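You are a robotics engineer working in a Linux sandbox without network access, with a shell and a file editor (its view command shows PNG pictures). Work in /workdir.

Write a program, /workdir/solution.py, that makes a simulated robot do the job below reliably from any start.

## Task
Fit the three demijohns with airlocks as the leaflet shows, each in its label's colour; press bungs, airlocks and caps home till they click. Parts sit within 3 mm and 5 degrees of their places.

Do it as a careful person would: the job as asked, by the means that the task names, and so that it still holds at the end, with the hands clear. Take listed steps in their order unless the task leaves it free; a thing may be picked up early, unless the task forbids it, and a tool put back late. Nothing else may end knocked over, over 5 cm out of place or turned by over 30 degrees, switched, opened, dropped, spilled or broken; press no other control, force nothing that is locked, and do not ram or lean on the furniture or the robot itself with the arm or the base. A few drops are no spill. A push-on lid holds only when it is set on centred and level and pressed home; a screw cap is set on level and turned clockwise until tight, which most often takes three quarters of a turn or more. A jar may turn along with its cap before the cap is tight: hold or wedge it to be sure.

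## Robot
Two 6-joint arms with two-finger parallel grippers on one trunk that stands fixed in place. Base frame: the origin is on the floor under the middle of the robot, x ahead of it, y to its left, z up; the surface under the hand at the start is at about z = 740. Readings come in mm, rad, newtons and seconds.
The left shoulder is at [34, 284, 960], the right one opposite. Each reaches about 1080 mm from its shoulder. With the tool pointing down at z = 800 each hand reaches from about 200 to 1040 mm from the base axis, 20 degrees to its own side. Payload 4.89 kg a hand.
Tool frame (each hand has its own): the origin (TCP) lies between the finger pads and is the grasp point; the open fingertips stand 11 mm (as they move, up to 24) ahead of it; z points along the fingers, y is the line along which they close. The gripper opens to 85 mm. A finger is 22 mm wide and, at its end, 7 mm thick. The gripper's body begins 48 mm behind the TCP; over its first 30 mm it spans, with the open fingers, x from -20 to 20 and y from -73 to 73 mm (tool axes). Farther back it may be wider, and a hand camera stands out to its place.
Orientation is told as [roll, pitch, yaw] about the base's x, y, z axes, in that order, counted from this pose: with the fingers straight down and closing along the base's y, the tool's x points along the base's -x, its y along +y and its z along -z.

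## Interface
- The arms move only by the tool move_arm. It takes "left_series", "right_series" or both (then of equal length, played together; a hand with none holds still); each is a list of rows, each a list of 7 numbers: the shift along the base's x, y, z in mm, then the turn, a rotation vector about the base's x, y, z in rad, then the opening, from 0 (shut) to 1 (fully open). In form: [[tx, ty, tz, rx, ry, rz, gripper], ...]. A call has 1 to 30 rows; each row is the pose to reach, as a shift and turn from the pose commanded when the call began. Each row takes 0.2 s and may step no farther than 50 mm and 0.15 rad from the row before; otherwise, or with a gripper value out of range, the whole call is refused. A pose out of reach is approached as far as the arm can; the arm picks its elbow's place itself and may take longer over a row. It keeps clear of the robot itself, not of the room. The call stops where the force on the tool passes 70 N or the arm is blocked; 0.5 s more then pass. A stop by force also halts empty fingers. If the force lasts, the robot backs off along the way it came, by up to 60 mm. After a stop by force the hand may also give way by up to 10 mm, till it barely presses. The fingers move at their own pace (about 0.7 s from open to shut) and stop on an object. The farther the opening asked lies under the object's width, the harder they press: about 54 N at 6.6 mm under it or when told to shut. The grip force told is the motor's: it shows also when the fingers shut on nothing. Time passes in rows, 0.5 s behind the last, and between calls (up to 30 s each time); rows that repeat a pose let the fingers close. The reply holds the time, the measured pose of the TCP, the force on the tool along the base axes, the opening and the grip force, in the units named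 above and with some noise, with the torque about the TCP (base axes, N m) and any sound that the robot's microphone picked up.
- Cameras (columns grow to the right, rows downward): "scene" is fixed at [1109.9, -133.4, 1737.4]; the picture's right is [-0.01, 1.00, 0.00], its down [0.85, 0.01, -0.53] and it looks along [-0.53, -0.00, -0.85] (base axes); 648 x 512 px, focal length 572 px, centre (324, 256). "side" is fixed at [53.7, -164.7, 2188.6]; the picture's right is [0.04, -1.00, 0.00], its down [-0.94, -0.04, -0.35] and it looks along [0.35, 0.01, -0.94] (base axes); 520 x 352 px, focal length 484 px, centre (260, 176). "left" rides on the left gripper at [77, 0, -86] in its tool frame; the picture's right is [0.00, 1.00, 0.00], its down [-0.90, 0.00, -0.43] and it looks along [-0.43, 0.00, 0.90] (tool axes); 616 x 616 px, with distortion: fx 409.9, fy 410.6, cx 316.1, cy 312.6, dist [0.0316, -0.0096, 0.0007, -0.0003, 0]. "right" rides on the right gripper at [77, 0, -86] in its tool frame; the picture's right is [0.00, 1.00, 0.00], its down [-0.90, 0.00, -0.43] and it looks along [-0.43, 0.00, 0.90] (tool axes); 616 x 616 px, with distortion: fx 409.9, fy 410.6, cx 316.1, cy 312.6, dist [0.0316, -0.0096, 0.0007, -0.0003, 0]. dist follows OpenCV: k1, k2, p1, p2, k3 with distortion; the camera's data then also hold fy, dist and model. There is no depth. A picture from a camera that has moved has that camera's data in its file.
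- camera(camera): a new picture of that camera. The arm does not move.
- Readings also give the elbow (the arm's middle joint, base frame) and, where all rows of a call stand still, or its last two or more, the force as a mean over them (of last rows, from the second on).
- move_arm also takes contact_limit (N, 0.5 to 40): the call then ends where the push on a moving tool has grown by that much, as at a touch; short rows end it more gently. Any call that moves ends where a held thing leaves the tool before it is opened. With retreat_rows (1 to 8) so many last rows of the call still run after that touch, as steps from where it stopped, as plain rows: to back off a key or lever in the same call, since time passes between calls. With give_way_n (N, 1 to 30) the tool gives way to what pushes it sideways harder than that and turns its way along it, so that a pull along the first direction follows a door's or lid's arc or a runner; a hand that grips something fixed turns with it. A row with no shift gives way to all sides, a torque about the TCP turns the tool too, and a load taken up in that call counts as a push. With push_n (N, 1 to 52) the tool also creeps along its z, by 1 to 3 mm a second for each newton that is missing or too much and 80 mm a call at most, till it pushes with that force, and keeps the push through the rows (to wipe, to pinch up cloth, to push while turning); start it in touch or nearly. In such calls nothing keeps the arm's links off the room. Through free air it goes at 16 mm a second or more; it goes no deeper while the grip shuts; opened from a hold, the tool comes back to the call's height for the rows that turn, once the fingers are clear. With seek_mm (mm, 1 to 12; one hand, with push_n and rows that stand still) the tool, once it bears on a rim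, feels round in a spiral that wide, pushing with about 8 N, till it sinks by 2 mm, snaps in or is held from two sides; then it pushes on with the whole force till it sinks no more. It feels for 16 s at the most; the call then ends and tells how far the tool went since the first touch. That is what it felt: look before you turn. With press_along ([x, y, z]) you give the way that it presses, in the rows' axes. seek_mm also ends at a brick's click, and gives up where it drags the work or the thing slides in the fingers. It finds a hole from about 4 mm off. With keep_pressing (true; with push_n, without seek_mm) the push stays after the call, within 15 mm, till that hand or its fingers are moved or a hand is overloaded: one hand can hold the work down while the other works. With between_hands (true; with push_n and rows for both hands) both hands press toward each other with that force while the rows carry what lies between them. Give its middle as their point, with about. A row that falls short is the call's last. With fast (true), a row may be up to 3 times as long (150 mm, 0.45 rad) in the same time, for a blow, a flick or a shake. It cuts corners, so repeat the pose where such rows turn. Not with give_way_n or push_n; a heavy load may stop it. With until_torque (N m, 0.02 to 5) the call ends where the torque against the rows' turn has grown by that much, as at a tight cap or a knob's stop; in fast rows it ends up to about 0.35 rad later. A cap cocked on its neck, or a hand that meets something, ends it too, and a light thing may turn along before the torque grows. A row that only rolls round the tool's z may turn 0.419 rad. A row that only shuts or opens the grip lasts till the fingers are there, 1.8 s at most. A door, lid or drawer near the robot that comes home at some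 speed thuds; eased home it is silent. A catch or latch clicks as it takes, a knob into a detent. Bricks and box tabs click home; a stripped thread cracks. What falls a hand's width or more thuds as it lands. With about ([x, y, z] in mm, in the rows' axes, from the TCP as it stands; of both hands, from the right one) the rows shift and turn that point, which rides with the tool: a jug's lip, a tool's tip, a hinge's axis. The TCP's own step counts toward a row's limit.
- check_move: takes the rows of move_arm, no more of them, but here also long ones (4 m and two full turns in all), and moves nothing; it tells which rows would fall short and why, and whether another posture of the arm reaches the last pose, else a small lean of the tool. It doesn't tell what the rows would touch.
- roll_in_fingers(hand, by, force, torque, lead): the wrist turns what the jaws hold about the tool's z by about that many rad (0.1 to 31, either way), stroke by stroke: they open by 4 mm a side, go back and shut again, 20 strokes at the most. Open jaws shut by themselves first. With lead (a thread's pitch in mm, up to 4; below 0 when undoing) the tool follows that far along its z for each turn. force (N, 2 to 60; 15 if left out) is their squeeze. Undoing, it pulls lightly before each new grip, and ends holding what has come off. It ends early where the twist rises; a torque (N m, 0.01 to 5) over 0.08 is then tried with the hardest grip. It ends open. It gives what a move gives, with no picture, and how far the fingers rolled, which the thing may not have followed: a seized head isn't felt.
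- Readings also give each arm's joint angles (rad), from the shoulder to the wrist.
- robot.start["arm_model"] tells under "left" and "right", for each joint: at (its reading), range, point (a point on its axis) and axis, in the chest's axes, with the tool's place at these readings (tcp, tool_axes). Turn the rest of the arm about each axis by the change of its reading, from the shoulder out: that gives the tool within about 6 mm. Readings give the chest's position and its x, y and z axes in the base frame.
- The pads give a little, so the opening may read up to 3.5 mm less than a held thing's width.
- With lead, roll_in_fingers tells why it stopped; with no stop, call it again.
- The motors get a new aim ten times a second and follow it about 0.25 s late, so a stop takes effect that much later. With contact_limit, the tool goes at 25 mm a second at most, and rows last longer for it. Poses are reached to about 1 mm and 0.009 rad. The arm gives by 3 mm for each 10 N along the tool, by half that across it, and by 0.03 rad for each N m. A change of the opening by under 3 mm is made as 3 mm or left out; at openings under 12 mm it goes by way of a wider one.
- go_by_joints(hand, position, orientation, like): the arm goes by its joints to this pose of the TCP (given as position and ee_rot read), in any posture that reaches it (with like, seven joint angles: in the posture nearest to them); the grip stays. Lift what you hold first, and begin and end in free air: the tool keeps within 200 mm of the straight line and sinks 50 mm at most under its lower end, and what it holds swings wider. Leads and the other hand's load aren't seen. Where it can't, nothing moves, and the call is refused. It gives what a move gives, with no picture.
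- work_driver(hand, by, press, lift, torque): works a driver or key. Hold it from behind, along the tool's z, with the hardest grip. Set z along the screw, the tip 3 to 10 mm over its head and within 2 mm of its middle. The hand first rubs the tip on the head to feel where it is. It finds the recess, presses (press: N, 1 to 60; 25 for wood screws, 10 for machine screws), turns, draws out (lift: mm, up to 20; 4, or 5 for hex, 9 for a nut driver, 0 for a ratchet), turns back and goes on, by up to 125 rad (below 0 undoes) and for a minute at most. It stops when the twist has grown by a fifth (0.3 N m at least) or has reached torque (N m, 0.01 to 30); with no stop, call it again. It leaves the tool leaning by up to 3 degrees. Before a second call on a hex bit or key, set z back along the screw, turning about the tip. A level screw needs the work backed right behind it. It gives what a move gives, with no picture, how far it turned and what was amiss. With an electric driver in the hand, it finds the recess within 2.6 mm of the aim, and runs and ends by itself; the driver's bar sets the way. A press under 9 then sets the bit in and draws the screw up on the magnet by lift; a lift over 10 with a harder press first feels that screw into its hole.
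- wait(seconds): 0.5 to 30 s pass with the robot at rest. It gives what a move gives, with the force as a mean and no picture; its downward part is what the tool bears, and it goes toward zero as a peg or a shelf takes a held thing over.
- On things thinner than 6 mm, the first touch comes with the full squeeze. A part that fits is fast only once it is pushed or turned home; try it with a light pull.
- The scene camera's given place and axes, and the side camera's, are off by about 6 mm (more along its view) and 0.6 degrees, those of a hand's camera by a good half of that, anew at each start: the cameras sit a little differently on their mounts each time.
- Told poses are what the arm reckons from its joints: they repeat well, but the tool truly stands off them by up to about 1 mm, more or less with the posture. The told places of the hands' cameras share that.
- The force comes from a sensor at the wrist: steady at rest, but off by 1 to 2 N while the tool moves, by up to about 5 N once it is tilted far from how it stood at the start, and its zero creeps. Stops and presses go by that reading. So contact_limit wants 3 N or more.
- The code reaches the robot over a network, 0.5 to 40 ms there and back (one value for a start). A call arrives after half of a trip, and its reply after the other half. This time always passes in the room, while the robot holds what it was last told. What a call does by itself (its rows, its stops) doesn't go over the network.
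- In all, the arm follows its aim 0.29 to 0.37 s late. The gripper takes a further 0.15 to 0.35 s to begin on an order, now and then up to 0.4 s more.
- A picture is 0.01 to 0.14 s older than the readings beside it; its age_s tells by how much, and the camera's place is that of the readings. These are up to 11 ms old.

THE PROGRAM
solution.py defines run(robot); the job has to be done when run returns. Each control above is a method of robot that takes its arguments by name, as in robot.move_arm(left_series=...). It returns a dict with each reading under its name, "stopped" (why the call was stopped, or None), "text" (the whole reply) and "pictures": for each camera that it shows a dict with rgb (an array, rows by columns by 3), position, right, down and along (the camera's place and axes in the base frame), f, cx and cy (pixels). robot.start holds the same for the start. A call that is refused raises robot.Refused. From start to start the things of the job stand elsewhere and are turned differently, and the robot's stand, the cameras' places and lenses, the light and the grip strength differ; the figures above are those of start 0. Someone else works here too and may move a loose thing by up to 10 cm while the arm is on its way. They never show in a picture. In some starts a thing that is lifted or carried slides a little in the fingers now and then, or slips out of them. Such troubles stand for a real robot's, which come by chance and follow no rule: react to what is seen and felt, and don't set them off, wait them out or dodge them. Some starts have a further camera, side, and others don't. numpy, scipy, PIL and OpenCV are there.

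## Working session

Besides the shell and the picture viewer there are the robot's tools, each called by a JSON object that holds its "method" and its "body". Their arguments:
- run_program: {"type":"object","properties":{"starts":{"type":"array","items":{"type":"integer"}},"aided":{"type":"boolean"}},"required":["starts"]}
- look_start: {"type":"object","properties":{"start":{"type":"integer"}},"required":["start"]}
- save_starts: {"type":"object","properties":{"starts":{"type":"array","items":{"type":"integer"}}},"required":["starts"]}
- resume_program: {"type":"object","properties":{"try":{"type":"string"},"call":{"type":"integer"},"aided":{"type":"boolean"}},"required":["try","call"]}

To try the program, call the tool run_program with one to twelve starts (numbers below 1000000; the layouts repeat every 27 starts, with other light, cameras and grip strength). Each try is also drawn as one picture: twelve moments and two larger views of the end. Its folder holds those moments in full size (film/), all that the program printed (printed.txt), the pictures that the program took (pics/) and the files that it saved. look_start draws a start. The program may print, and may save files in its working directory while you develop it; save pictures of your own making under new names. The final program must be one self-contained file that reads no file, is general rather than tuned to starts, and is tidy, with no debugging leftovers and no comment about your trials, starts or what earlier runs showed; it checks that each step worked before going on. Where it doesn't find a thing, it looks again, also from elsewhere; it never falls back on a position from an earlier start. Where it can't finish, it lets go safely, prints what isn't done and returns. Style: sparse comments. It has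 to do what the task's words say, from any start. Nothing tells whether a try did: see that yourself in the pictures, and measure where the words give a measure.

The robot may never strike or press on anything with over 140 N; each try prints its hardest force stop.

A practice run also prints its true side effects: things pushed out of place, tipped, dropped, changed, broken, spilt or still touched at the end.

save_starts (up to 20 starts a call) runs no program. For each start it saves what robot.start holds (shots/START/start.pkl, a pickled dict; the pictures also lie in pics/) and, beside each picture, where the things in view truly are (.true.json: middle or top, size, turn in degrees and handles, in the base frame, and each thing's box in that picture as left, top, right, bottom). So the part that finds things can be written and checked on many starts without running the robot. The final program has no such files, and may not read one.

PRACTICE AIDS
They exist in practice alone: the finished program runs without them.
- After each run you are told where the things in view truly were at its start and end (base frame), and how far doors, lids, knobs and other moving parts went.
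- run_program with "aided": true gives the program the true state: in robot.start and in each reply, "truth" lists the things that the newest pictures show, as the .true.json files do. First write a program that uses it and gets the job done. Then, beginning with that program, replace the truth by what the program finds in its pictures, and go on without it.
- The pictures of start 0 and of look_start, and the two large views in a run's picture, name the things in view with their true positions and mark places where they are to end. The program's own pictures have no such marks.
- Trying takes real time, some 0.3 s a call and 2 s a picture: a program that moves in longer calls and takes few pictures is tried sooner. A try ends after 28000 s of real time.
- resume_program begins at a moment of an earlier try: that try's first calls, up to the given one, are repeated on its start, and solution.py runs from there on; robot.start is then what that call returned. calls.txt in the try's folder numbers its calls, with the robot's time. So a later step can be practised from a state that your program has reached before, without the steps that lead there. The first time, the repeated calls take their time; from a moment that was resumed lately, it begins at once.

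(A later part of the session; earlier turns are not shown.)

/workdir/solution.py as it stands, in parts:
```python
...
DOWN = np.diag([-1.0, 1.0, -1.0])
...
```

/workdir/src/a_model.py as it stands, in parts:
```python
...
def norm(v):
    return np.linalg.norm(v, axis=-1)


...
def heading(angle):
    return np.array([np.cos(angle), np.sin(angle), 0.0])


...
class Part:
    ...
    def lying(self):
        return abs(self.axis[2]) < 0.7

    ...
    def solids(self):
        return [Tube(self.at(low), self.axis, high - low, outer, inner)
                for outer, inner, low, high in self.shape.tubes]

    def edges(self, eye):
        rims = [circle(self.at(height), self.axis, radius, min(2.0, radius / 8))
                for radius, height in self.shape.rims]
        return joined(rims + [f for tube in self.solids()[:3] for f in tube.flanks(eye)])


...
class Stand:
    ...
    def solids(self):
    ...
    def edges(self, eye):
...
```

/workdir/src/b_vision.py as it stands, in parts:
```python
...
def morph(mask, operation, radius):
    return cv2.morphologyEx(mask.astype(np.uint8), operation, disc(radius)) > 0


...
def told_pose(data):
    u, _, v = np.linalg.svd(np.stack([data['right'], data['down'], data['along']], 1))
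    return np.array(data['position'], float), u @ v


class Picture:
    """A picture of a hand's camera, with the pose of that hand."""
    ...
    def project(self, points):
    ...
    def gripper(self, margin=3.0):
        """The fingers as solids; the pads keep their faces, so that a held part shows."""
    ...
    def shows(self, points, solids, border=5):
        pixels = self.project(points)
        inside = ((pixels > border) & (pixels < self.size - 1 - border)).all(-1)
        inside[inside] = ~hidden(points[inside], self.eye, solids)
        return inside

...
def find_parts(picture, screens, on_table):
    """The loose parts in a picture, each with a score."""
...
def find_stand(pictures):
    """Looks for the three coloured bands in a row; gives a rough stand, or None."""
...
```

View /workdir/start0/pics/000_scene.png

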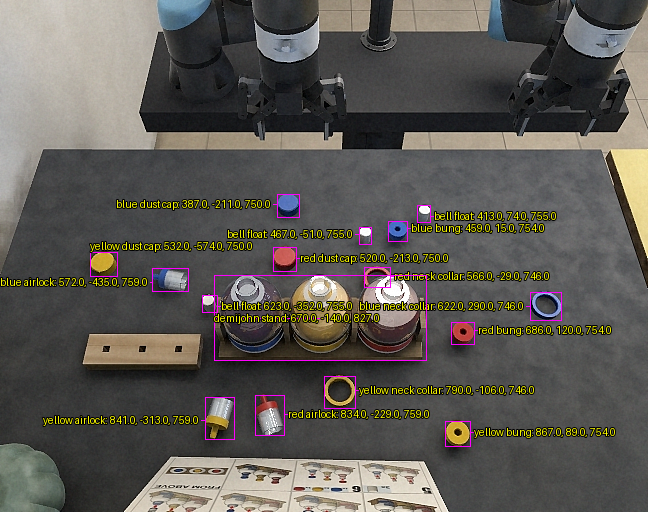

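```bash
cd /workdir; cat solution.py; echo ------; cat tmp/show.py; echo ------; cat tmp/rect.py; ls runs/*/ | head -150
```

```text
"""Fits three demijohns with collar, bung, airlock, bell float and dust cap.

Lengths are in mm, angles in rad and places in the base frame, unless said otherwise.
"""
import itertools

import cv2
import numpy as np
from scipy import ndimage
from scipy.optimize import least_squares
from scipy.spatial.transform import Rotation

X, Y, Z = np.eye(3)
DOWN = np.diag([-1.0, 1.0, -1.0])


def unit(v):
    return v / np.maximum(np.linalg.norm(v, axis=-1, keepdims=True), 1e-9)


def turn(vector):
    return Rotation.from_rotvec(vector).as_matrix()


def heading(angle):
    return np.array([np.cos(angle), np.sin(angle), 0.0])


def tool_axes(yaw=0.0, pitch=0.0, roll=0.0):
    """Tool pointing down, leant towards its heading by pitch and sideways by roll."""
    return turn(Z * yaw) @ turn(-Y * pitch) @ turn(X * roll) @ DOWN


class Kinematics:
    """Closed-form model of one arm, elbow up.

    A posture is (heading, shoulder, elbow, wrist rise, wrist side tilt, tool roll).
    """

    def __init__(self, model, chest):
        point, axis = np.array(model['point']), np.array(model['axis'])
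        lateral = axis[1]

        def across(v):
            return np.linalg.norm(v - lateral * (v @ lateral))
        self.base = point[0] + chest
        self.upper, self.fore = across(point[3] - point[1]), across(point[4] - point[3])
        self.offset = (point[5] - point[0]) @ lateral
        self.upper_offset = (point[1] - point[0]) @ lateral
        self.wrist = abs((point[6] - point[5]) @ axis[5])
        self.tool = abs((np.array(model['tcp']) - point[5]) @ axis[6])
        self.range = np.array(model['range'])

    def inverse(self, p, R):
        """Postures for poses, and whether each is comfortably within reach."""
        z = R[..., 2]
        d = p - self.tool * z - self.base
        flat = np.hypot(d[..., 0], d[..., 1])
        head = np.arctan2(d[..., 1], d[..., 0]) - np.arcsin(np.clip(self.offset / flat, -1, 1))
        u = np.stack([np.cos(head), np.sin(head), 0 * head], -1)
        n = np.cross(Z, u)
        a = unit(np.cross(z, n))
        rise = np.arctan2(a[..., 2], (a * u).sum(-1))
        side = np.arcsin(np.clip((z * n).sum(-1), -1, 1))
        roll = np.arctan2((R[..., 1] * a).sum(-1), -(R[..., 0] * a).sum(-1))
        e = d - self.wrist * a
        out, up = (e * u).sum(-1), e[..., 2]
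        bend = (out ** 2 + up ** 2 - self.upper ** 2 - self.fore ** 2) / (2 * self.upper * self.fore)
        elbow = np.arccos(np.clip(bend, -1, 1))
        shoulder = np.arctan2(out, up) - np.arctan2(self.fore * np.sin(elbow),
                                                    self.upper + self.fore * np.cos(elbow))
        q = np.stack([head, shoulder, elbow, rise, side, roll], -1)
        return q, self.allows(q) & (flat > abs(self.offset) + 60)

    def allows(self, q):
        head, shoulder, elbow, rise, side, roll = np.moveaxis(q, -1, 0)
        return ((abs(head) < 1.7) & (shoulder > -0.7) & (shoulder < self.range[1, 1] - 0.1)
                & (elbow > 0.28) & (elbow < self.range[3, 1] - 0.25)
                & (shoulder + elbow + rise < self.range[4, 1] - 0.2) & (rise > -1.0) & (rise < 1.9)
                & (abs(side) < 1.1) & (abs(roll) < self.range[6, 1] - 0.06))

    def forward(self, q):
        """Tool place, tool axes, and the arm's links as (end, end, radius)."""
        head, shoulder, elbow, rise, side, roll = (v[..., None] for v in np.moveaxis(q, -1, 0))
        u = np.cos(head) * X + np.sin(head) * Y
        n = np.cross(Z, u)
        knee = self.base + self.upper * (np.sin(shoulder) * u + np.cos(shoulder) * Z)
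        wrist1 = knee + self.fore * (np.sin(shoulder + elbow) * u + np.cos(shoulder + elbow) * Z)
        a = np.cos(rise) * u + np.sin(rise) * Z
        wrist2 = wrist1 + self.offset * n
        wrist3 = wrist2 + self.wrist * a
        z = np.cos(side) * np.cross(n, a) + np.sin(side) * n
        x = -np.cos(roll) * a + np.sin(roll) * np.cross(a, z)
        inward = np.sign(self.offset) * n
        links = [(self.base + self.upper_offset * n, knee + self.upper_offset * n, 58),
                 (knee + self.upper_offset * n, knee, 60), (knee, wrist1, 43),
                 (wrist1 - 14 * inward, wrist2, 44), (wrist2 - 12 * a, wrist3 + 10 * a, 44),
                 (wrist3 - 20 * z, wrist3 + 135 * z, 44)]
        return wrist3 + self.tool * z, np.stack([x, np.cross(z, x), z], -1), links

import pickle
def tip_ahead(w):
    return np.sqrt(57.5 ** 2 - (w / 2 - 5.7) ** 2) - 33.0
class Arm:
    def __init__(s, robot, side):
        s.robot, s.side = robot, side
        s.K = Kinematics(robot.start['arm_model'][side], np.array(robot.start['chest position']))
        s.take(robot.start); s.g = min(1, s.w / 85.0)
    def take(s, r):
        s.r = r
        s.p = np.array(r[s.side + '_position'], float)
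        s.R = Rotation.from_euler('xyz', r[s.side + '_ee_rot']).as_matrix() @ DOWN
        s.w = r[s.side + '_grip_width']
        s.f = np.array(r[s.side + '_ft_force'])
    def send(s, poses, **kw):
        for k in range(0, len(poses), 30):
            rows = [[*(p - s.p), *Rotation.from_matrix(R @ s.R.T).as_rotvec(), s.g] for p, R in poses[k:k + 30]]
            r = s.robot.move_arm(**{s.side + '_series': [[float(v) for v in x] for x in rows]}, **kw)
            s.take(r)
            if r['stopped']: break
        return r
    def line(s, p=None, R=None, w=None, step=40, hold=0, **kw):
        p = s.p if p is None else np.array(p, float)
        R = s.R if R is None else R
        if w is not None: s.g = w / 85
        d = p - s.p; v = Rotation.from_matrix(R @ s.R.T).as_rotvec()
        n = max(1, int(np.ceil(max(np.linalg.norm(d) / step, np.linalg.norm(v) / 0.12))))
        P = [(s.p + d * (i + 1) / n, turn(v * (i + 1) / n) @ s.R) for i in range(n)]
        return s.send(P + P[-1:] * hold, **kw)
    def joint(s, p, R, w=None):
        if w is not None: s.g = w / 85
        q0, _ = s.K.inverse(s.p, s.R); q1, ok = s.K.inverse(np.array(p, float), R)
        if not ok: print('NOT OK', p, q1)
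        for n in range(1, 200):
            P, RR, _ = s.K.forward(np.linspace(q0, q1, n + 1))
            if np.linalg.norm(np.diff(P, axis=0), axis=1).max() < 44 and Rotation.from_matrix(RR[1:] @ RR[:-1].transpose(0, 2, 1)).magnitude().max() < 0.13: break
        return s.send(list(zip(P[1:], RR[1:])))
    def grip(s, w):
        s.g = w / 85
        return s.send([(s.p, s.R)])
    def look(s, name=None):
        r = s.robot.camera(camera=s.side)
        pic = r['pictures'][s.side]
        if name: pickle.dump(dict(pic=pic, p=s.p, R=s.R, w=s.w, truth=r.get('truth'), r={k:v for k,v in r.items() if k!='pictures'}), open(name + '.pkl', 'wb'))
        return pic
    def say(s, tag=''):
        t = [l for l in s.r['text'].split('\n') if not l.startswith(('left', 'right', 'chest', 'clock'))]
        print(tag, s.r['clock'], s.p, s.r[s.side + '_ee_rot'], 'w', s.w, s.r[s.side + '_finger_force'], 'F', s.f, s.r[s.side + '_torque'], t)
def run(robot):
    A, B = Arm(robot, 'right'), Arm(robot, 'left')
    D = tool_axes()
    def where(name, near=None):
        A.look('tmp')
        T = pickle.load(open('tmp.pkl', 'rb'))['truth']
        c = [t for t in T if t['name'] == name]
        if near is not None: c.sort(key=lambda t: np.linalg.norm(np.array(t['centre'][:2]) - near[:2]))
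        print('  truth', [(t['name'], t['centre'], t['tilt'], t['foot_top_z']) for t in c[:1] + T[-1:]]); return c[0] if c else None
    def pick(name, xy, w, top, depth, sq, yaw=0):
        R = tool_axes(yaw)
        A.joint([*xy, 1060], R, w=w + 16); where(name, np.array(xy))
        A.line([*xy, 860]); xy = where(name, np.array(xy))['centre'][:2]
        A.line([*xy, 860])
        A.line([*xy, top - depth + tip_ahead(w)], R); where(name, np.array(xy)); A.grip(w - sq); A.say('grip ' + name)
        A.line([*xy, 1060]); A.say('lifted')
        A.joint([650, -20, 1060], D)
        return np.array([*where('red airlock')['centre'][:2], 0])
    def down(z0, z1, tag):
        A.line(J + Z * z0, D); A.line(J + Z * z0, D); A.look(tag + '_hover'); A.say('hover')
        A.line(J + Z * z1, D, step=2, contact_limit=4); A.say('touch')
    A.line([600, -47, 1040]); where('red airlock')
    J = pick('bell float', (467, -51), 22, 771, 6, 3)
    down(982 + 25 + 24, 995, 'float'); where('bell float', J); A.grip(32); A.line(J + Z * 1060); A.look('float_done'); where('bell float', J)
    J = pick('red dust cap', (520, -213), 46, 761, 14, 6)
    down(990 + 7 + 22, 980, 'cap'); where('red dust cap')
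    for f in (10, 20, 30, 40, 50):
        A.line(hold=3, push_n=f); A.say(f'push {f}')
        if 'snap' in A.r['text']: break
    A.grip(62); A.line(J + Z * 1060); A.look('cap_done'); where('red dust cap')
    A.joint([520, -100, 1060], tool_axes(0.3, 1.126)); A.line([560, -60, 985]); A.look('all_done')
    A.line([540, -140, 900], tool_axes(0, 0.9)); A.look('jars')
    A.line([500, -140, 1060])
    P = np.array([600, 160, 1100.]); h = 0.75
    R = tool_axes(h, 1.126); along = R @ np.array([-0.43, 0, 0.903])
    A.joint(P + 60 * Z - along * 330 - R @ np.array([77, 0, -86.]), R)
    for n, (yaw, w) in enumerate(((0, 85), (0, 38), (0, 0), (-np.pi / 2, 38))):
        B.joint(P, tool_axes(h + yaw), w=w); B.grip(w); A.look(f'grip{n}'); pickle.dump((B.p, B.R, B.w), open(f'grip{n}_B.pkl', 'wb'))
    B.joint([400, 450, 1150], D, w=85)
    A.joint([450, -450, 1150], tool_axes(-0.9)); A.look('wall1')
    A.joint([750, -450, 1130], tool_axes(-0.5)); A.look('wall2')
    A.joint([750, -450, 1130], tool_axes(0.9)); A.look('wall3')
    B.joint([700, 300, 1130], tool_axes(-0.9)); B.look('wall4')
    B.joint([550, 300, 1130], tool_axes(1.2)); B.look('wall5')
------
import pickle,cv2,numpy as np,sys
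run=sys.argv[1]; cols=int(sys.argv[2]); sc=float(sys.argv[3]); L=[]
for n in sys.argv[4:]:
    crop=None
    if ':' in n: n,c=n.split(':'); crop=[int(v) for v in c.split(',')]
    im=pickle.load(open(f'{run}/{n}.pkl','rb'))['pic']['rgb'][...,::-1]
    if crop: im=im[crop[1]:crop[1]+crop[2],crop[0]:crop[0]+crop[2]]
    im=cv2.resize(im,(int(616*sc),)*2,interpolation=cv2.INTER_CUBIC); cv2.putText(im,n,(5,20),0,0.6,(0,255,0),2); L.append(im)
while len(L)%cols: L.append(L[0]*0)
cv2.imwrite('tmp/a.jpg',np.vstack([np.hstack(L[i:i+cols]) for i in range(0,len(L),cols)]),[1,92])
------
import pickle,cv2,numpy as np
exec(open('tmp/old_geom.py').read())
def proj(pic,P):
    M=np.array([pic['right'],pic['down'],pic['along']]); c=(P-pic['position'])@M.T
    x,y=c[...,0]/c[...,2],c[...,1]/c[...,2]; r2=x*x+y*y
    k1,k2,p1,p2,k3=pic.get('dist',np.zeros(5)); s=1+k1*r2+k2*r2*r2
    u=(x*s+2*p1*x*y+p2*(r2+2*x*x))*pic['f']+pic['cx']; v=(y*s+p1*(r2+2*y*y)+2*p2*x*y)*pic.get('fy',pic['f'])+pic['cy']
    bad=(c[...,2]<=0)|(r2>1.5); u[bad]=-9;v[bad]=-9
    return u,v
def rect(pic,o,a,b,ra,rb,s,grid,gamma=1):
    A=np.arange(ra[0],ra[1],1/s);B=np.arange(rb[0],rb[1],1/s)
    P=o+A[None,:,None]*a+B[:,None,None]*b
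    u,v=proj(pic,P); im=cv2.remap(pic['rgb'][...,::-1].copy(),u.astype('f4'),v.astype('f4'),cv2.INTER_CUBIC)
    im=(255*(im/255.)**gamma).astype('u1'); ov=im.copy()
    for g in range(-2000,2000,grid):
        if ra[0]<=g<ra[1]: x=int((g-ra[0])*s); cv2.line(ov,(x,0),(x,9999),(0,255,255),1); cv2.putText(im,str(g),(x+1,10),0,0.35,(0,0,255),1)
        if rb[0]<=g<rb[1]: y=int((g-rb[0])*s); cv2.line(ov,(0,y),(9999,y),(0,255,255),1); cv2.putText(im,str(g),(1,y-1),0,0.35,(0,0,255),1)
    return cv2.addWeighted(im,0.75,ov,0.25,0)
L=lambda n:pickle.load(open(n+'.pkl','rb'))
runs/003_start0/:
calls.txt
film
film.png
leaf1.pkl
leaf2.pkl
leaf3.pkl
leaf4.pkl
leaf5.pkl
lock1.pkl
neck1.pkl
pics
printed.txt
rack1.pkl
solution.py

runs/004_start0/:
calls.txt
film
film.png
pics
printed.txt
solution.py

runs/005_start0/:
bung_above.pkl
bung_hand.pkl
bung_side.pkl
bung_under.pkl
calls.txt
cap_above.pkl
cap_hand.pkl
cap_side.pkl
cap_under.pkl
collar_above.pkl
collar_hand.pkl
collar_side.pkl
collar_under.pkl
film
film.png
float_above.pkl
float_hand.pkl
float_side.pkl
float_under.pkl
pics
printed.txt
side1.pkl
side2.pkl
solution.py

runs/006_start0/:
all_done.pkl
bung_done.pkl
bung_hover.pkl
calls.txt
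cap_done.pkl
cap_hover.pkl
collar_done.pkl
collar_hover.pkl
film
film.png
float_done.pkl
float_hover.pkl
lock_above.pkl
lock_done.pkl
lock_hand.pkl
lock_hover.pkl
pics
printed.txt
solution.py
tmp.pkl

runs/007_start0/:
all_done.pkl
calls.txt
cap_done.pkl
cap_hover.pkl
film
film.png
float_done.pkl
float_hover.pkl
grip0.pkl
grip0_B.pkl
grip1.pkl
grip1_B.pkl
grip2.pkl
grip2_B.pkl
grip3.pkl
grip3_B.pkl
jars.pkl
pics
printed.txt
solution.py
tmp.pkl
wall1.pkl
wall2.pkl
wall3.pkl
wall4.pkl
wall5.pkl
```

```bash
cd /workdir; python -c "
import pickle
s=pickle.load(open('shots/3/start.pkl','rb'))
for k,v in s.items():
    if k=='pictures':
        for c,p in v.items(): print(c,{a:(b if a!='rgb' else b.shape) for a,b in p.items()})
    else: print(k, str(v)[:1500])
"; cat shots/3/pics/000_scene.true.json | head -c 2500; ls shots/3/pics
```

```text
stopped None
text clock: 0.0
left_position: [499.9, 252.9, 1137.4]
left_ee_rot: [0.0, 0.0, 0.0]
left_ft_force: [0.0, 0.0, 0.0]
left_torque: [0.0, 0.0, 0.0]
left_grip_width: 85.1
left_finger_force: 0.1
left_joint angles: [0.073, -0.096, 0.0, 1.676, 1.58, 1.571, 0.073]
left_elbow: [19.1, 416.0, 1382.9]
right_position: [512.9, -225.3, 1180.1]
right_ee_rot: [0.0, -0.002, 0.002]
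right_ft_force: [0.0, 0.0, 0.0]
right_torque: [0.0, 0.0, 0.0]
right_grip_width: 85.1
right_finger_force: 0.0
right_joint angles: [0.131, -0.038, 0.0, 1.513, 1.477, 1.571, 0.129]
right_elbow: [42.9, -415.1, 1384.9]
chest position: [-0.2, -0.2, 960.0]
chest axes: [[1.0, 0.0, 0.0], [0.0, 1.0, 0.0], [0.0, 0.0, 1.0]]
clock 0.0
left_position [499.9, 252.9, 1137.4]
left_ee_rot [0.0, 0.0, 0.0]
left_ft_force [0.0, 0.0, 0.0]
left_torque [0.0, 0.0, 0.0]
left_grip_width 85.1
left_finger_force 0.1
left_joint angles [0.073, -0.096, 0.0, 1.676, 1.58, 1.571, 0.073]
left_elbow [19.1, 416.0, 1382.9]
right_position [512.9, -225.3, 1180.1]
right_ee_rot [0.0, -0.002, 0.002]
right_ft_force [0.0, 0.0, 0.0]
right_torque [0.0, 0.0, 0.0]
right_grip_width 85.1
right_finger_force 0.0
right_joint angles [0.131, -0.038, 0.0, 1.513, 1.477, 1.571, 0.129]
right_elbow [42.9, -415.1, 1384.9]
chest position [-0.2, -0.2, 960.0]
chest axes [[1.0, 0.0, 0.0], [0.0, 1.0, 0.0], [0.0, 0.0, 1.0]]
scene {'position': array([1218.5, -402.7, 1816.6]), 'right': array([0.2667, 0.9638, 0.    ]), 'down': array([ 0.8178, -0.2263, -0.5291]), 'along': array([-0.5099,  0.1411, -0.8486]), 'f': 566.0, 'cx': 324.0, 'cy': 256.0, 'age_s': 0.115, 'rgb': (512, 648, 3)}
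right {'position': array([ 435.9, -225.1, 1266.7]), 'right': array([-1.3e-03,  1.0e+00,  7.0e-04]), 'down': array([9.024e-01, 9.000e-04, 4.308e-01]), 'along': array([ 0.4308,  0.0012, -0.9024]), 'f': 409.9, 'cx': 316.1, 'cy': 312.6, 'fy': 410.6, 'dist': array([ 0.0316, -0.0096,  0.0007, -0.0003,  0.    ]), 'model': 'radial', 'age_s': 0.107, 'rgb': (616, 616, 3)}
left {'position': array([ 424.3,  253.6, 1223.5]), 'right': array([ 5.e-04,  1.e+00, -6.e-04]), 'down': array([ 9.028e-01, -2.000e-04,  4.300e-01]), 'along': array([ 4.300e-01, -9.000e-04, -9.028e-01]), 'f': 409.9, 'cx': 316.1, 'cy': 312.6, 'fy': 410.6, 'dist': array([ 0.0316, -0.0096,  0.0007, -0.0003,  0.    ]), 'model': 'radial', 'age_s': 0.101, 'rgb': (616, 616, 3)}
side {'position': array([ 331.3,   38.6, 2292.7]), 'right': array([-0.4936, -0.8697,  0.    ]), 'down': array([-0.8413,  0.4774, -0.2536]), 'along': array([ 0.2206, -0.1252, -0.9673]), 'f': 483.6, 'cx': 260.0, 'cy': 176.0, 'age_s': 0.11, 'rgb': (352, 520, 3)}
arm_model {'left': {'at': [0.07418, -0.09599, 0.0, 1.67569, 1.5797, 1.57045, 0.07383], 'range': [[-2.96706, 2.96706], [-1.65806, 1.95477], [0.0, 0.0], [0.03491, 2.86234], [-1.15192, 4.76475], [-2.96706, 2.96706], [-3.05433, 3.05433]], 'point': [[60.0, 420.0, 0.0], [49.8, 282.4, 0.0], [49.8, 282.4, 0.0], [18.9, 416.0, 423.0], [409.8, 387.0, 419.6], [400.4, 260.4, 419.6], [500.1, 252.9, 319.6]], 'axis': [[0.0, 0.0, -1.0], [0.074, 0.9973, 0.0], [0.0, 0.0, 0.0], [0.074, 0.9973, 0.0], [-0.074, -0.9973, 0.0], [0.9973, -0.074, 0.0001], [0.0, 0.0004, 1.0]], 'slides': [False, False, False, False, False, False, False], 'tcp': [500.1, 252.9, 177.5], 'tool_axes': [[-1.0, 0.0002, 0.0], [0.0002, 1.0, -0.0004], [0.0, -0.0004, -1.0]]}, 'right': {'at': [0.13003, -0.03805, 0.0, 1.5139, 1.4769, 1.5701, 0.12881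], 'range': [[-2.96706, 2.96706], [-1.65806, 1.95477], [0.0, 0.0], [0.03491, 2.86234], [-1.15192, 4.76475], [-2.96706, 2.96706], [-3.05433, 3.05433]], 'point': [[60.0, -420.0, 0.0], [42.1, -283.2, 0.0], [42.1, -283.2, 0.0], [43.1, -415.2, 424.7], [430.0, -364.5, 461.9], [413.5, -238.6, 461.9], [512.8, -225.6, 362.0]], 'axis': [[0.0, 0.0, 1.0], [-0.1297, 0.9915, 0.0], [0.0, 0.0, 0.0], [-0.1297, 0.9915, 0.0], [0.1297, -0.9915, 0.0], [-0.9915, -0.1297, -0.001], [0.0009, 0.0007, -1.0]], 'slides': [False, False, False, False, False, False, False], 'tcp': [512.9, -225.4, 219.9], 'tool_axes': [[-1.0, -0.0012, -0.0009], [-0.0012, 1.0, 0.0007], [0.0009, 0.0007, -1.0]]}}
{"time_s": 0.0, "things": [{"name": "red neck collar", "centre": [787.0, 89.0, 746.0], "size": [54.0, 54.0, 12.0], "yaw": -26.0, "tilt": 0, "foot_top_z": [740.0, 752.0], "box": [487, 290, 514, 316]}, {"name": "bell float", "centre": [610.0, -229.0, 755.0], "size": [22.0, 22.0, 31.0], "yaw": -95.0, "tilt": 0, "foot_top_z": [740.0, 771.0], "box": [327, 260, 337, 275]}, {"name": "yellow neck collar", "centre": [935.0, 4.0, 746.0], "size": [54.0, 54.0, 12.0], "yaw": -136.0, "tilt": 0, "foot_top_z": [740.0, 752.0], "box": [478, 364, 508, 393]}, {"name": "bell float", "centre": [553.0, -58.0, 755.0], "size": [22.0, 22.0, 31.0], "yaw": -160.0, "tilt": 0, "foot_top_z": [740.0, 771.0], "box": [392, 221, 403, 237]}, {"name": "blue neck collar", "centre": [630.0, -42.0, 746.0], "size": [54.0, 54.0, 12.0], "yaw": -1.0, "tilt": 0, "foot_top_z": [740.0, 752.0], "box": [403, 245, 428, 269]}, {"name": "bell float", "centre": [882.0, -268.0, 755.0], "size": [22.0, 22.0, 31.0], "yaw": 156.0, "tilt": 0, "foot_top_z": [740.0, 771.0], "box": [346, 381, 359, 397]}, {"name": "red bung", "centre": [649.0, 202.0, 754.0], "size": [38.0, 38.0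, 28.0], "yaw": -59.0, "tilt": 0, "foot_top_z": [740.0, 768.0], "box": [512, 226, 531, 244]}, {"name": "red airlock", "centre": [514.0, -327.0, 759.0], "size": [38.0, 38.0, 68.0], "yaw": -172.0, "tilt": 90, "foot_top_z": [740.0, 778.0], "box": [268, 230, 291, 258]}, {"name": "red dust cap", "centre": [575.0, -627.0, 750.0], "size": [46.0, 46.0, 21.0], "yaw": -77.0, "tilt": 0, "foot_top_z": [740.0, 761.0], "box": [136, 289, 160, 312]}, {"name": "yellow bung", "centre": [617.0, 137.0, 754.0], "size": [38.0, 38.0, 28.0], "yaw": 9.0, "tilt": 0, "foot_top_z": [740.0, 768.0], "box": [480, 221, 498, 239]}, {"name": "yellow airlock", "centre": [873.0, -717.0, 759.0], "size": [38.0, 38.0, 68.0], "yaw": 90.0, "tilt": 90, "foot_top_z": [740.0, 778.0], "box": [95, 437, 135, 465]}, {"name": "yellow dust cap", "centre": [883.0, -390.0, 750.0], "size": [46.0, 46.0, 21.0], "yaw": -72.0, "tilt": 0, "foot_top_z": [740.0, 761.0], "box": [279, 395, 303, 421]}, {"name": "blue bung", "centre": [617.0, 68.0, 754.0], "size": [38.0, 38.0, 28.0], "yaw": 138.0, "tilt": 0, "foot_top_z": [740.0, 768.0], "box": [451, 228, 470, 247]}, {"name": "blue airlock", "centre": [726.0, -511.0, 759.0], "size": [38.0, 38.0, 68.0], "yaw": -115.0, "tilt": 90, "foot_top_z": [740.0, 778.0], "box": [197, 338, 231, 360]}, {"name": "blue dust cap", "centre": [605.0, -504.0, 750.0], "size": [46000_left.json
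000_left.png
000_left.true.json
000_right.json
000_right.png
000_right.true.json
000_scene.json
000_scene.png
000_scene.true.json
000_side.json
000_side.png
000_side.true.json
```

```bash
cd /workdir; python tmp/show.py runs/006_start0 4 0.75 collar_hover collar_done bung_hover bung_done lock_above lock_hand lock_hover lock_done float_hover float_done cap_hover all_done
```

```text
(no output)
```

View /workdir/tmp/a.jpg

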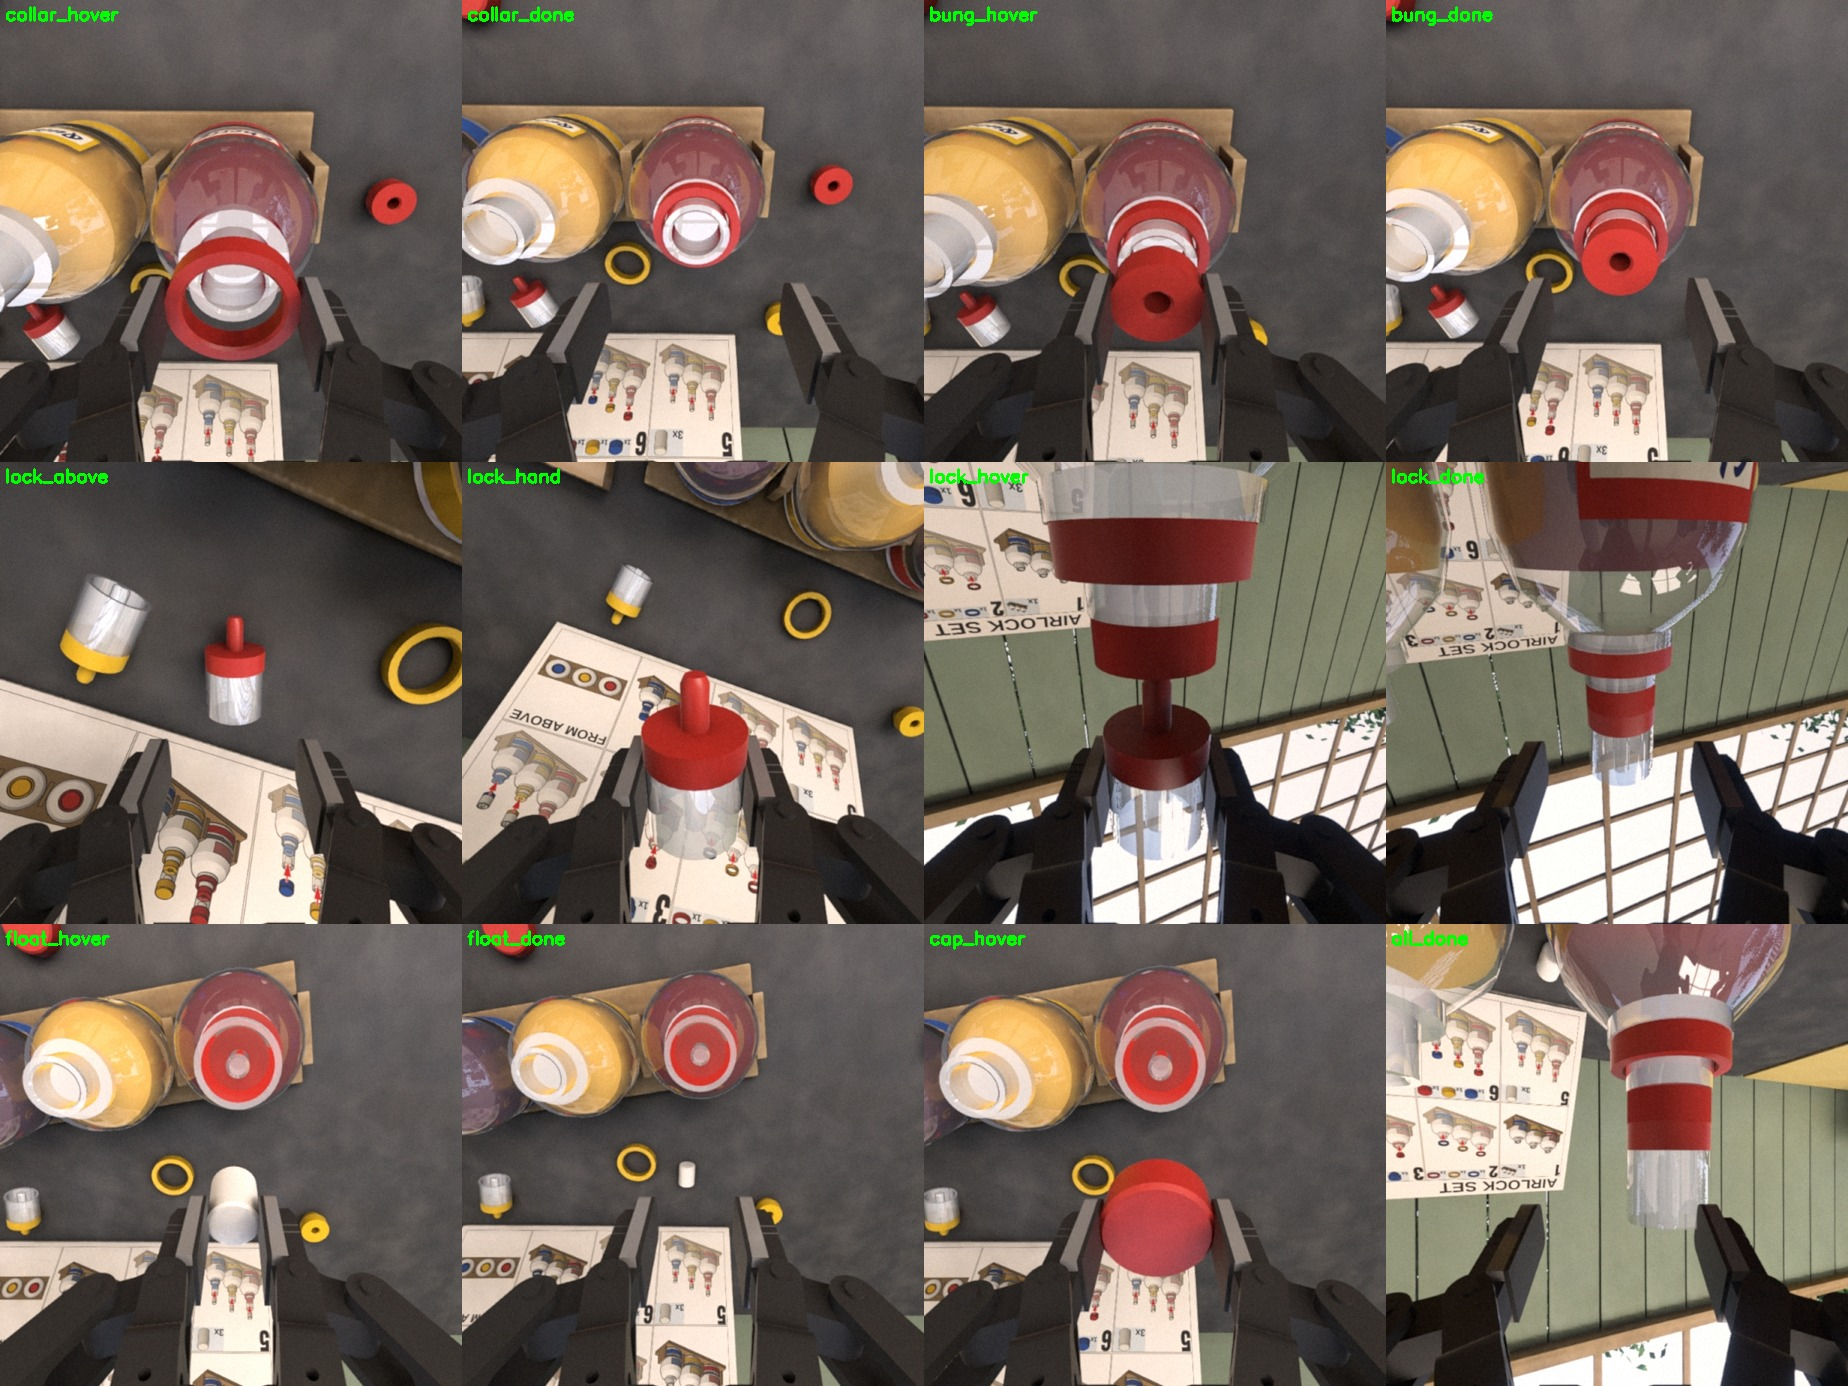

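```bash
cd /workdir; cat > tmp/lib.py <<'EOF'
import pickle, json, time, sys, glob, os
for f in sorted(glob.glob('/workdir/src/[a-y]_*.py')):
    exec(compile(open(f).read(), f, 'exec'))
np.set_printoptions(precision=2, suppress=True, linewidth=160)
NAMES={'neck collar':'collar','bung':'bung','airlock':'airlock','dust cap':'cap'}
def truth_parts(T):
    parts=[];stand=None;holder=None
    for t in T:
        n=t['name']; c=np.array(t['centre'],float)
        if n=='demijohn stand':
            stand=Stand(np.array([c[0],c[1],TABLE]),np.radians((t['yaw']+90+90)%180-90),('blue','yellow','red'))
        elif n=='bell float': kind,col='float','white'
        elif n.split(' ',1)[1] in NAMES: kind,col=NAMES[n.split(' ',1)[1]],n.split()[0]
        else: holder=t; continue
        if n!='demijohn stand':
            ax=Z if t['tilt']<30 else -Z if t['tilt']>150 else -heading(np.radians(t['yaw']))
            parts.append(Part(kind,col,c,ax))
    return parts,stand,holder
class FakeHand:
    def __init__(s, start, side):
        p=np.array(start[side+'_position']); R=Rotation.from_euler('xyz',start[side+'_ee_rot']).as_matrix()@DOWN
        e,A=told_pose(start['pictures'][side]); s.mount=((e-p)@R,R.T@A)
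        s.opening=start[side+'_grip_width']; s.balance=np.ones(3); s.correction=np.zeros(6); s.side=side
def load_start(n):
    s=pickle.load(open(f'/workdir/shots/{n}/start.pkl','rb'))
    T={}
    for f in glob.glob(f'/workdir/shots/{n}/pics/*.true.json'):
        for t in json.load(open(f))['things']: T[(t['name'],tuple(t['centre']))]=t
    return s,list(T.values())
def draw(pic, things, im=None, col=(0,255,0), sc=1, others=()):
    if im is None: im=cv2.resize(np.clip(pic.rgb,0,255).astype('u1')[...,::-1],None,fx=sc,fy=sc,interpolation=cv2.INTER_CUBIC)
    for t in things:
        P,_=t.edges(pic.eye); P=P[pic.shows(P,t.solids()+pic.gripper()+list(others))]
        for u,v in (pic.project(P)+0.5)*sc-0.5: im[int(round(v)),int(round(u))]=col
    return im
def montage(L,cols,name='/workdir/tmp/a.jpg'):
    L=list(L)
    while len(L)%cols: L.append(L[0]*0)
    cv2.imwrite(name,np.vstack([np.hstack(L[i:i+cols]) for i in range(0,len(L),cols)]),[1,93])
EOF
python - <<'EOF'
import json
for n in (0,3):
  for t in json.load(open(f'/workdir/shots/{n}/pics/000_scene.true.json'))['things'][-2:]: print(t)
EOF
cat > tmp/v1.py <<'EOF'
exec(open('/workdir/tmp/lib.py').read())
L=[]
for n in map(int,sys.argv[1:]):
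    s,T=load_start(n); parts,stand,holder=truth_parts(T)
    pics=[]
    for side in ('left','right'):
        h=FakeHand(s,side); p=Picture(s['pictures'][side],h)
        g=np.median(p.rgb[p.table],axis=0); h.balance=g.mean()/g
        p=Picture(s['pictures'][side],h); pics.append(p)
    t=time.time(); st=find_stand(pics); t1=time.time()-t
    print(n,'stand true',stand.centre,stand.yaw,'found',None if st is None else (st.centre,st.yaw,st.colours),round(t1,2))
    for p in pics:
        t=time.time()
        F=find_parts(p,stand.solids(),lambda q: abs(q[1]-stand.centre[1])<640 and -450<q[0]-stand.centre[0]<450)
        print('  time',round(time.time()-t,2))
        for part,sc in F:
            near=min(parts,key=lambda q:norm(q.centre-part.centre))
            print('   ',part,round(sc,2),'|',near,(part.centre-near.centre),round(np.degrees(np.arccos(np.clip(part.axis@near.axis,-1,1)))))
        im=draw(p,[f for f,_ in F]+[stand]); 
        im[p.table&~morph(p.table,cv2.MORPH_ERODE,1)]=(255,0,255)
        L.append(im)
montage(L,3 if len(L)==6 else 2)
EOF
python tmp/v1.py 0 3 5
```

```text
{'name': 'blue dust cap', 'centre': [387.0, -211.0, 750.0], 'size': [46.0, 46.0, 21.0], 'yaw': -5.0, 'tilt': 0, 'foot_top_z': [740.0, 761.0], 'box': [277, 194, 299, 217]}
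{'name': 'demijohn stand', 'centre': [670.0, -140.0, 827.0], 'size': [370.0, 120.0, 174.0], 'yaw': -90.0, 'tilt': 0, 'foot_top_z': [740.0, 914.0], 'box': [214, 275, 426, 360]}
{'name': 'blue airlock', 'centre': [726.0, -511.0, 759.0], 'size': [38.0, 38.0, 68.0], 'yaw': -115.0, 'tilt': 90, 'foot_top_z': [740.0, 778.0], 'box': [197, 338, 231, 360]}
{'name': 'blue dust cap', 'centre': [605.0, -504.0, 750.0], 'size': [46.0, 46.0, 21.0], 'yaw': 36.0, 'tilt': 0, 'foot_top_z': [740.0, 761.0], 'box': [196, 287, 219, 310]}
0 stand true [ 670. -140.  740.] 0.0 found (array([ 675., -140.,  740.]), np.float64(0.0), ('blue', 'yellow', 'red')) 0.3Traceback (most recent call last):
  File "/workdir/tmp/v1.py", line 14, in <module>
    F=find_parts(p,stand.solids(),lambda q: abs(q[1]-stand.centre[1])<640 and -450<q[0]-stand.centre[0]<450)
  File "/workdir/src/b_vision.py", line 287, in find_parts
    fit = refine_resting(picture, part, screens)
  File "/workdir/src/b_vision.py", line 202, in refine_resting
    motions = [twist(X * reach), twist(Y * reach)] + [twist(spin=Z * 0.15)] * part.lying
                                                     ~~~~~~~~~~~~~~~~~~~~~~~^~~~~~~~~~~~
TypeError: can't multiply sequence by non-int of type 'numpy.bool'
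```

```bash
cd /workdir; sed -i 's/return abs(self.axis\[2\]) < 0.7/return bool(abs(self.axis[2]) < 0.7)/' src/a_model.py
python - <<'EOF'
import re
s=open('/workdir/tmp/lib.py').read()
s=s.replace("""    T={}
    for f in glob""","""    T={}
    for f in glob""")
open('/workdir/tmp/lib.py','w').write(s)
EOF
python tmp/v1.py 0 3 5
```

```text
0 stand true [ 670. -140.  740.] 0.0 found (array([ 675., -140.,  740.]), np.float64(0.0), ('blue', 'yellow', 'red')) 0.29
  time 0.96
    red collar 0.82 | red collar [1.61 3.16 0.  ] 0
    red bung 0.91 | red bung [1.07 3.41 0.  ] 0
    yellow bung 0.91 | yellow bung [2.18 3.53 0.  ] 0
    blue bung 0.93 | blue bung [1.88 3.24 0.  ] 0
    blue collar 0.8 | blue collar [0.71 3.55 0.  ] 0
    white float 0.89 | white float [2.44 4.09 0.5 ] 0
    white float 0.92 | white float [1.52 2.65 0.5 ] 0
  time 2.0
    red cap 0.95 | red cap [-1.33 -1.26  0.5 ] 0
    red collar 0.79 | red collar [-0.83 -1.94  0.  ] 0
    red bung 0.92 | red bung [-1.45 -2.08  0.  ] 0
    red airlock 0.92 | red airlock [-1.54 -1.92  0.  ] 2
    red airlock 0.63 | yellow airlock [104.22  10.6    0.  ] 2
    yellow airlock 0.86 | yellow airlock [-1.14 -1.48  0.  ] 0
    blue cap 0.95 | blue cap [-1.63 -1.75  0.5 ] 0
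    blue bung 0.93 | blue bung [-0.56 -1.41  0.  ] 0
    blue airlock 0.89 | blue airlock [-0.49 -1.88  0.  ] 1
    white float 0.63 | white float [ 0.5  10.62 -4.  ] 90
    white float 0.82 | white float [-0.35 -1.59  0.5 ] 0
    white float 0.91 | white float [-1.36 -1.98  0.5 ] 0Traceback (most recent call last):
  File "/workdir/tmp/v1.py", line 11, in <module>
    print(n,'stand true',stand.centre,stand.yaw,'found',None if st is None else (st.centre,st.yaw,st.colours),round(t1,2))
                         ^^^^^^^^^^^^
AttributeError: 'NoneType' object has no attribute 'centre'
```

```bash
cd /workdir; python - <<'EOF'
exec(open('/workdir/tmp/lib.py').read())
for n in range(47):
    s,T=load_start(n); parts,stand,holder=truth_parts(T)
    print(n,len(parts),None if stand is None else (stand.centre[:2],stand.yaw), None if holder is None else (holder['name'],holder['centre'],holder['yaw'],holder['size']), 'side' in s['pictures'])
EOF
cat tmp/lay.py
```

```text
0 15 (array([ 670., -140.]), np.float64(0.0)) None True
1 15 (array([ 770., -140.]), np.float64(0.0)) None True
2 15 (array([ 670., -140.]), np.float64(0.0)) None True
3 15 None None True
4 15 (array([720., -90.]), np.float64(0.0)) None True
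5 15 (array([ 770., -190.]), np.float64(0.0)) None True
6 15 (array([670., -40.]), np.float64(0.0)) None True
7 15 (array([ 670., -240.]), np.float64(0.0)) None True
8 15 None None True
9 15 (array([ 670., -140.]), np.float64(0.0)) None True
10 15 (array([ 670., -240.]), np.float64(0.0)) None True
11 15 (array([ 720., -240.]), np.float64(0.0)) None True
12 15 (array([ 770., -140.]), np.float64(0.0)) None True
13 15 (array([720., -90.]), np.float64(0.0)) None True
14 15 (array([720., -90.]), np.float64(0.0)) None True
15 15 (array([720., -90.]), np.float64(0.0)) None True
16 15 (array([720.,  10.]), np.float64(0.0)) None True
17 15 (array([ 720., -190.]), np.float64(0.0)) None True
18 15 (array([ 670., -240.]), np.float64(0.0)) None True
19 15 (array([ 820., -190.]), np.float64(0.0)) None True
20 15 (array([ 770., -140.]), np.float64(0.0)) None True
21 15 (array([ 670., -240.]), np.float64(0.0)) None True
22 15 (array([ 670., -140.]), np.float64(0.0)) None True
23 15 (array([ 820., -190.]), np.float64(0.0)) None True
24 15 None None True
25 15 (array([ 720., -190.]), np.float64(0.0)) None True
26 15 (array([ 770., -240.]), np.float64(0.0)) None True
27 15 (array([ 670., -140.]), np.float64(0.0)) None True
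28 15 (array([ 770., -140.]), np.float64(0.0)) None True
29 15 (array([ 670., -140.]), np.float64(0.0)) None True
30 15 (array([ 770., -240.]), np.float64(0.0)) None True
31 15 (array([720., -90.]), np.float64(0.0)) None True
32 15 (array([ 770., -190.]), np.float64(0.0)) None True
33 15 (array([670., -40.]), np.float64(0.0)) None True
34 15 (array([ 670., -240.]), np.float64(0.0)) None True
35 15 (array([ 820., -140.]), np.float64(0.0)) None True
36 15 (array([ 670., -140.]), np.float64(0.0)) None True
37 15 (array([ 670., -240.]), np.float64(0.0)) None True
38 15 (array([ 720., -240.]), np.float64(0.0)) None True
39 15 (array([ 770., -140.]), np.float64(0.0)) None True
40 15 (array([720., -90.]), np.float64(0.0)) None True
41 15 None None True
42 15 (array([720., -90.]), np.float64(0.0)) None True
43 15 (array([720.,  10.]), np.float64(0.0)) None True
44 15 (array([ 720., -190.]), np.float64(0.0)) None True
45 15 (array([ 670., -240.]), np.float64(0.0)) None True
46 15 (array([ 820., -190.]), np.float64(0.0)) None True
import json,glob,numpy as np,collections
al=collections.defaultdict(list)
for s in range(27):
    t={}
    for f in glob.glob(f'shots/{s}/pics/*.true.json'):
        for x in json.load(open(f))['things']: t[(x['name'],tuple(x['centre']))]=x
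    P=[x for x in t.values() if 'stand' not in x['name']]
    st=[x for x in t.values() if 'stand' in x['name']]
    c=np.array([x['centre'][:2] for x in P])
    d=np.linalg.norm(c[:,None]-c[None],axis=2)+np.eye(len(c))*1e4
    out=''
    if st:
        sc=np.array(st[0]['centre'][:2]); r=c-sc
        dd=np.hypot(np.maximum(abs(r[:,0])-60,0),np.maximum(abs(r[:,1])-185,0))
        out=f'stand {sc} mind {dd.min():.0f} {P[dd.argmin()]["name"]} rel x {r[:,0].min()} {r[:,0].max()} y {r[:,1].min()} {r[:,1].max()}'
    print(s,len(P),'min pair',round(d.min()),out)
    for x in P: al[x['name'].split()[-1]].append(x['centre'][:2])
for k,v in al.items():
    v=np.array(v); print(k,v.min(0),v.max(0))
```

```bash
cd /workdir; python - <<'EOF'
s=open('/workdir/tmp/lib.py').read()
s=s.replace("""    return s,list(T.values())
""","""    T=list(T.values())
    if not any('stand' in t['name'] for t in T):
        c={3:(770,-240),8:(820,-140),14:(720,-90),24:None}.get(n%27)
        if c is None:
            pics=[Picture(s['pictures'][k],FakeHand(s,k)) for k in ('left','right')]
            c=find_stand(pics).centre[:2]; c=np.round((c-[20,10])/50)*50+[20,10]
        T.append(dict(name='demijohn stand',centre=[c[0],c[1],827],yaw=-90))
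    return s,T
""")
open('/workdir/tmp/lib.py','w').write(s)
EOF
python tmp/v1.py 0 3 5
```

```text
0 stand true [ 670. -140.  740.] 0.0 found (array([ 675., -140.,  740.]), np.float64(0.0), ('blue', 'yellow', 'red')) 0.3
  time 0.96
    red collar 0.82 | red collar [1.61 3.16 0.  ] 0
    red bung 0.91 | red bung [1.07 3.41 0.  ] 0
    yellow bung 0.91 | yellow bung [2.18 3.53 0.  ] 0
    blue bung 0.93 | blue bung [1.88 3.24 0.  ] 0
    blue collar 0.8 | blue collar [0.71 3.55 0.  ] 0
    white float 0.89 | white float [2.44 4.09 0.5 ] 0
    white float 0.92 | white float [1.52 2.65 0.5 ] 0
  time 1.93
    red cap 0.95 | red cap [-1.33 -1.26  0.5 ] 0
    red collar 0.79 | red collar [-0.83 -1.94  0.  ] 0
    red bung 0.92 | red bung [-1.45 -2.08  0.  ] 0
    red airlock 0.92 | red airlock [-1.54 -1.92  0.  ] 2
    red airlock 0.63 | yellow airlock [104.22  10.6    0.  ] 2
    yellow airlock 0.86 | yellow airlock [-1.14 -1.48  0.  ] 0
    blue cap 0.95 | blue cap [-1.63 -1.75  0.5 ] 0
    blue bung 0.93 | blue bung [-0.56 -1.41  0.  ] 0
    blue airlock 0.89 | blue airlock [-0.49 -1.88  0.  ] 1
    white float 0.63 | white float [ 0.5  10.62 -4.  ] 90
    white float 0.82 | white float [-0.35 -1.59  0.5 ] 0
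    white float 0.91 | white float [-1.36 -1.98  0.5 ] 0
3 stand true [ 770. -240.  740.] 0.0 found (array([ 780., -235.,  740.]), np.float64(0.0), ('blue', 'yellow', 'red')) 0.3
  time 0.93
    red bung 0.91 | red bung [-0.37  2.44  0.  ] 0
    red collar 0.83 | red collar [-0.48  3.41  0.  ] 0
    yellow bung 0.89 | yellow bung [-0.39  2.19  0.  ] 0
    blue collar 0.81 | blue collar [0.47 3.   0.  ] 0
    blue bung 0.89 | blue bung [-0.06  3.1   0.  ] 0
    white float 0.92 | white float [0.85 3.46 0.5 ] 0
  time 1.92
    red bung 0.81 | red cap [-4.   19.36  8.33] 67
    red airlock 0.84 | red airlock [1.32 3.98 0.  ] 3
    yellow bung 0.93 | yellow bung [2.99 4.23 0.  ] 0
    blue cap 0.95 | blue cap [-0.07  3.54  0.5 ] 0
    blue bung 0.91 | blue bung [2.72 4.23 0.  ] 0
    blue collar 0.8 | blue collar [2.15 3.03 0.  ] 0
    blue airlock 0.9 | blue airlock [1.34 2.55 0.  ] 0
    white float 0.82 | white float [1.69 2.67 0.5 ] 0
    white float 0.88 | white float [1.21 2.96 0.5 ] 0
5 stand true [ 770. -190.  740.] 0.0 found (array([ 780., -185.,  740.]), np.float64(0.0), ('blue', 'yellow', 'red')) 0.28
  time 0.95
    red collar 0.81 | red collar [ 2.28 -6.97  0.  ] 0
    red bung 0.91 | red bung [ 3.83 -9.26  0.  ] 0
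    yellow bung 0.88 | yellow bung [ 2.6  -3.42  0.  ] 0
    blue bung 0.9 | blue bung [ 3.23 -7.6   0.  ] 0
    blue collar 0.81 | blue collar [ 3.7  -5.16  0.  ] 0
  time 1.62
    red cap 0.95 | red cap [0.64 0.6  0.5 ] 0
    red bung 0.92 | red bung [1.62 2.82 0.  ] 0
    yellow airlock 0.88 | yellow airlock [ 3.98 -2.61  0.  ] 0
    blue cap 0.95 | blue cap [0.56 0.15 0.5 ] 0
    blue bung 0.92 | blue bung [1.3  3.52 0.  ] 0
    blue airlock 0.84 | blue airlock [2.4  0.91 0.  ] 1
    white float 0.91 | white float [ 2.76 -0.74  0.5 ] 0
    white float 0.86 | white float [1.51 1.9  0.5 ] 0
    white float 0.85 | white float [5.05 1.72 0.5 ] 0
```

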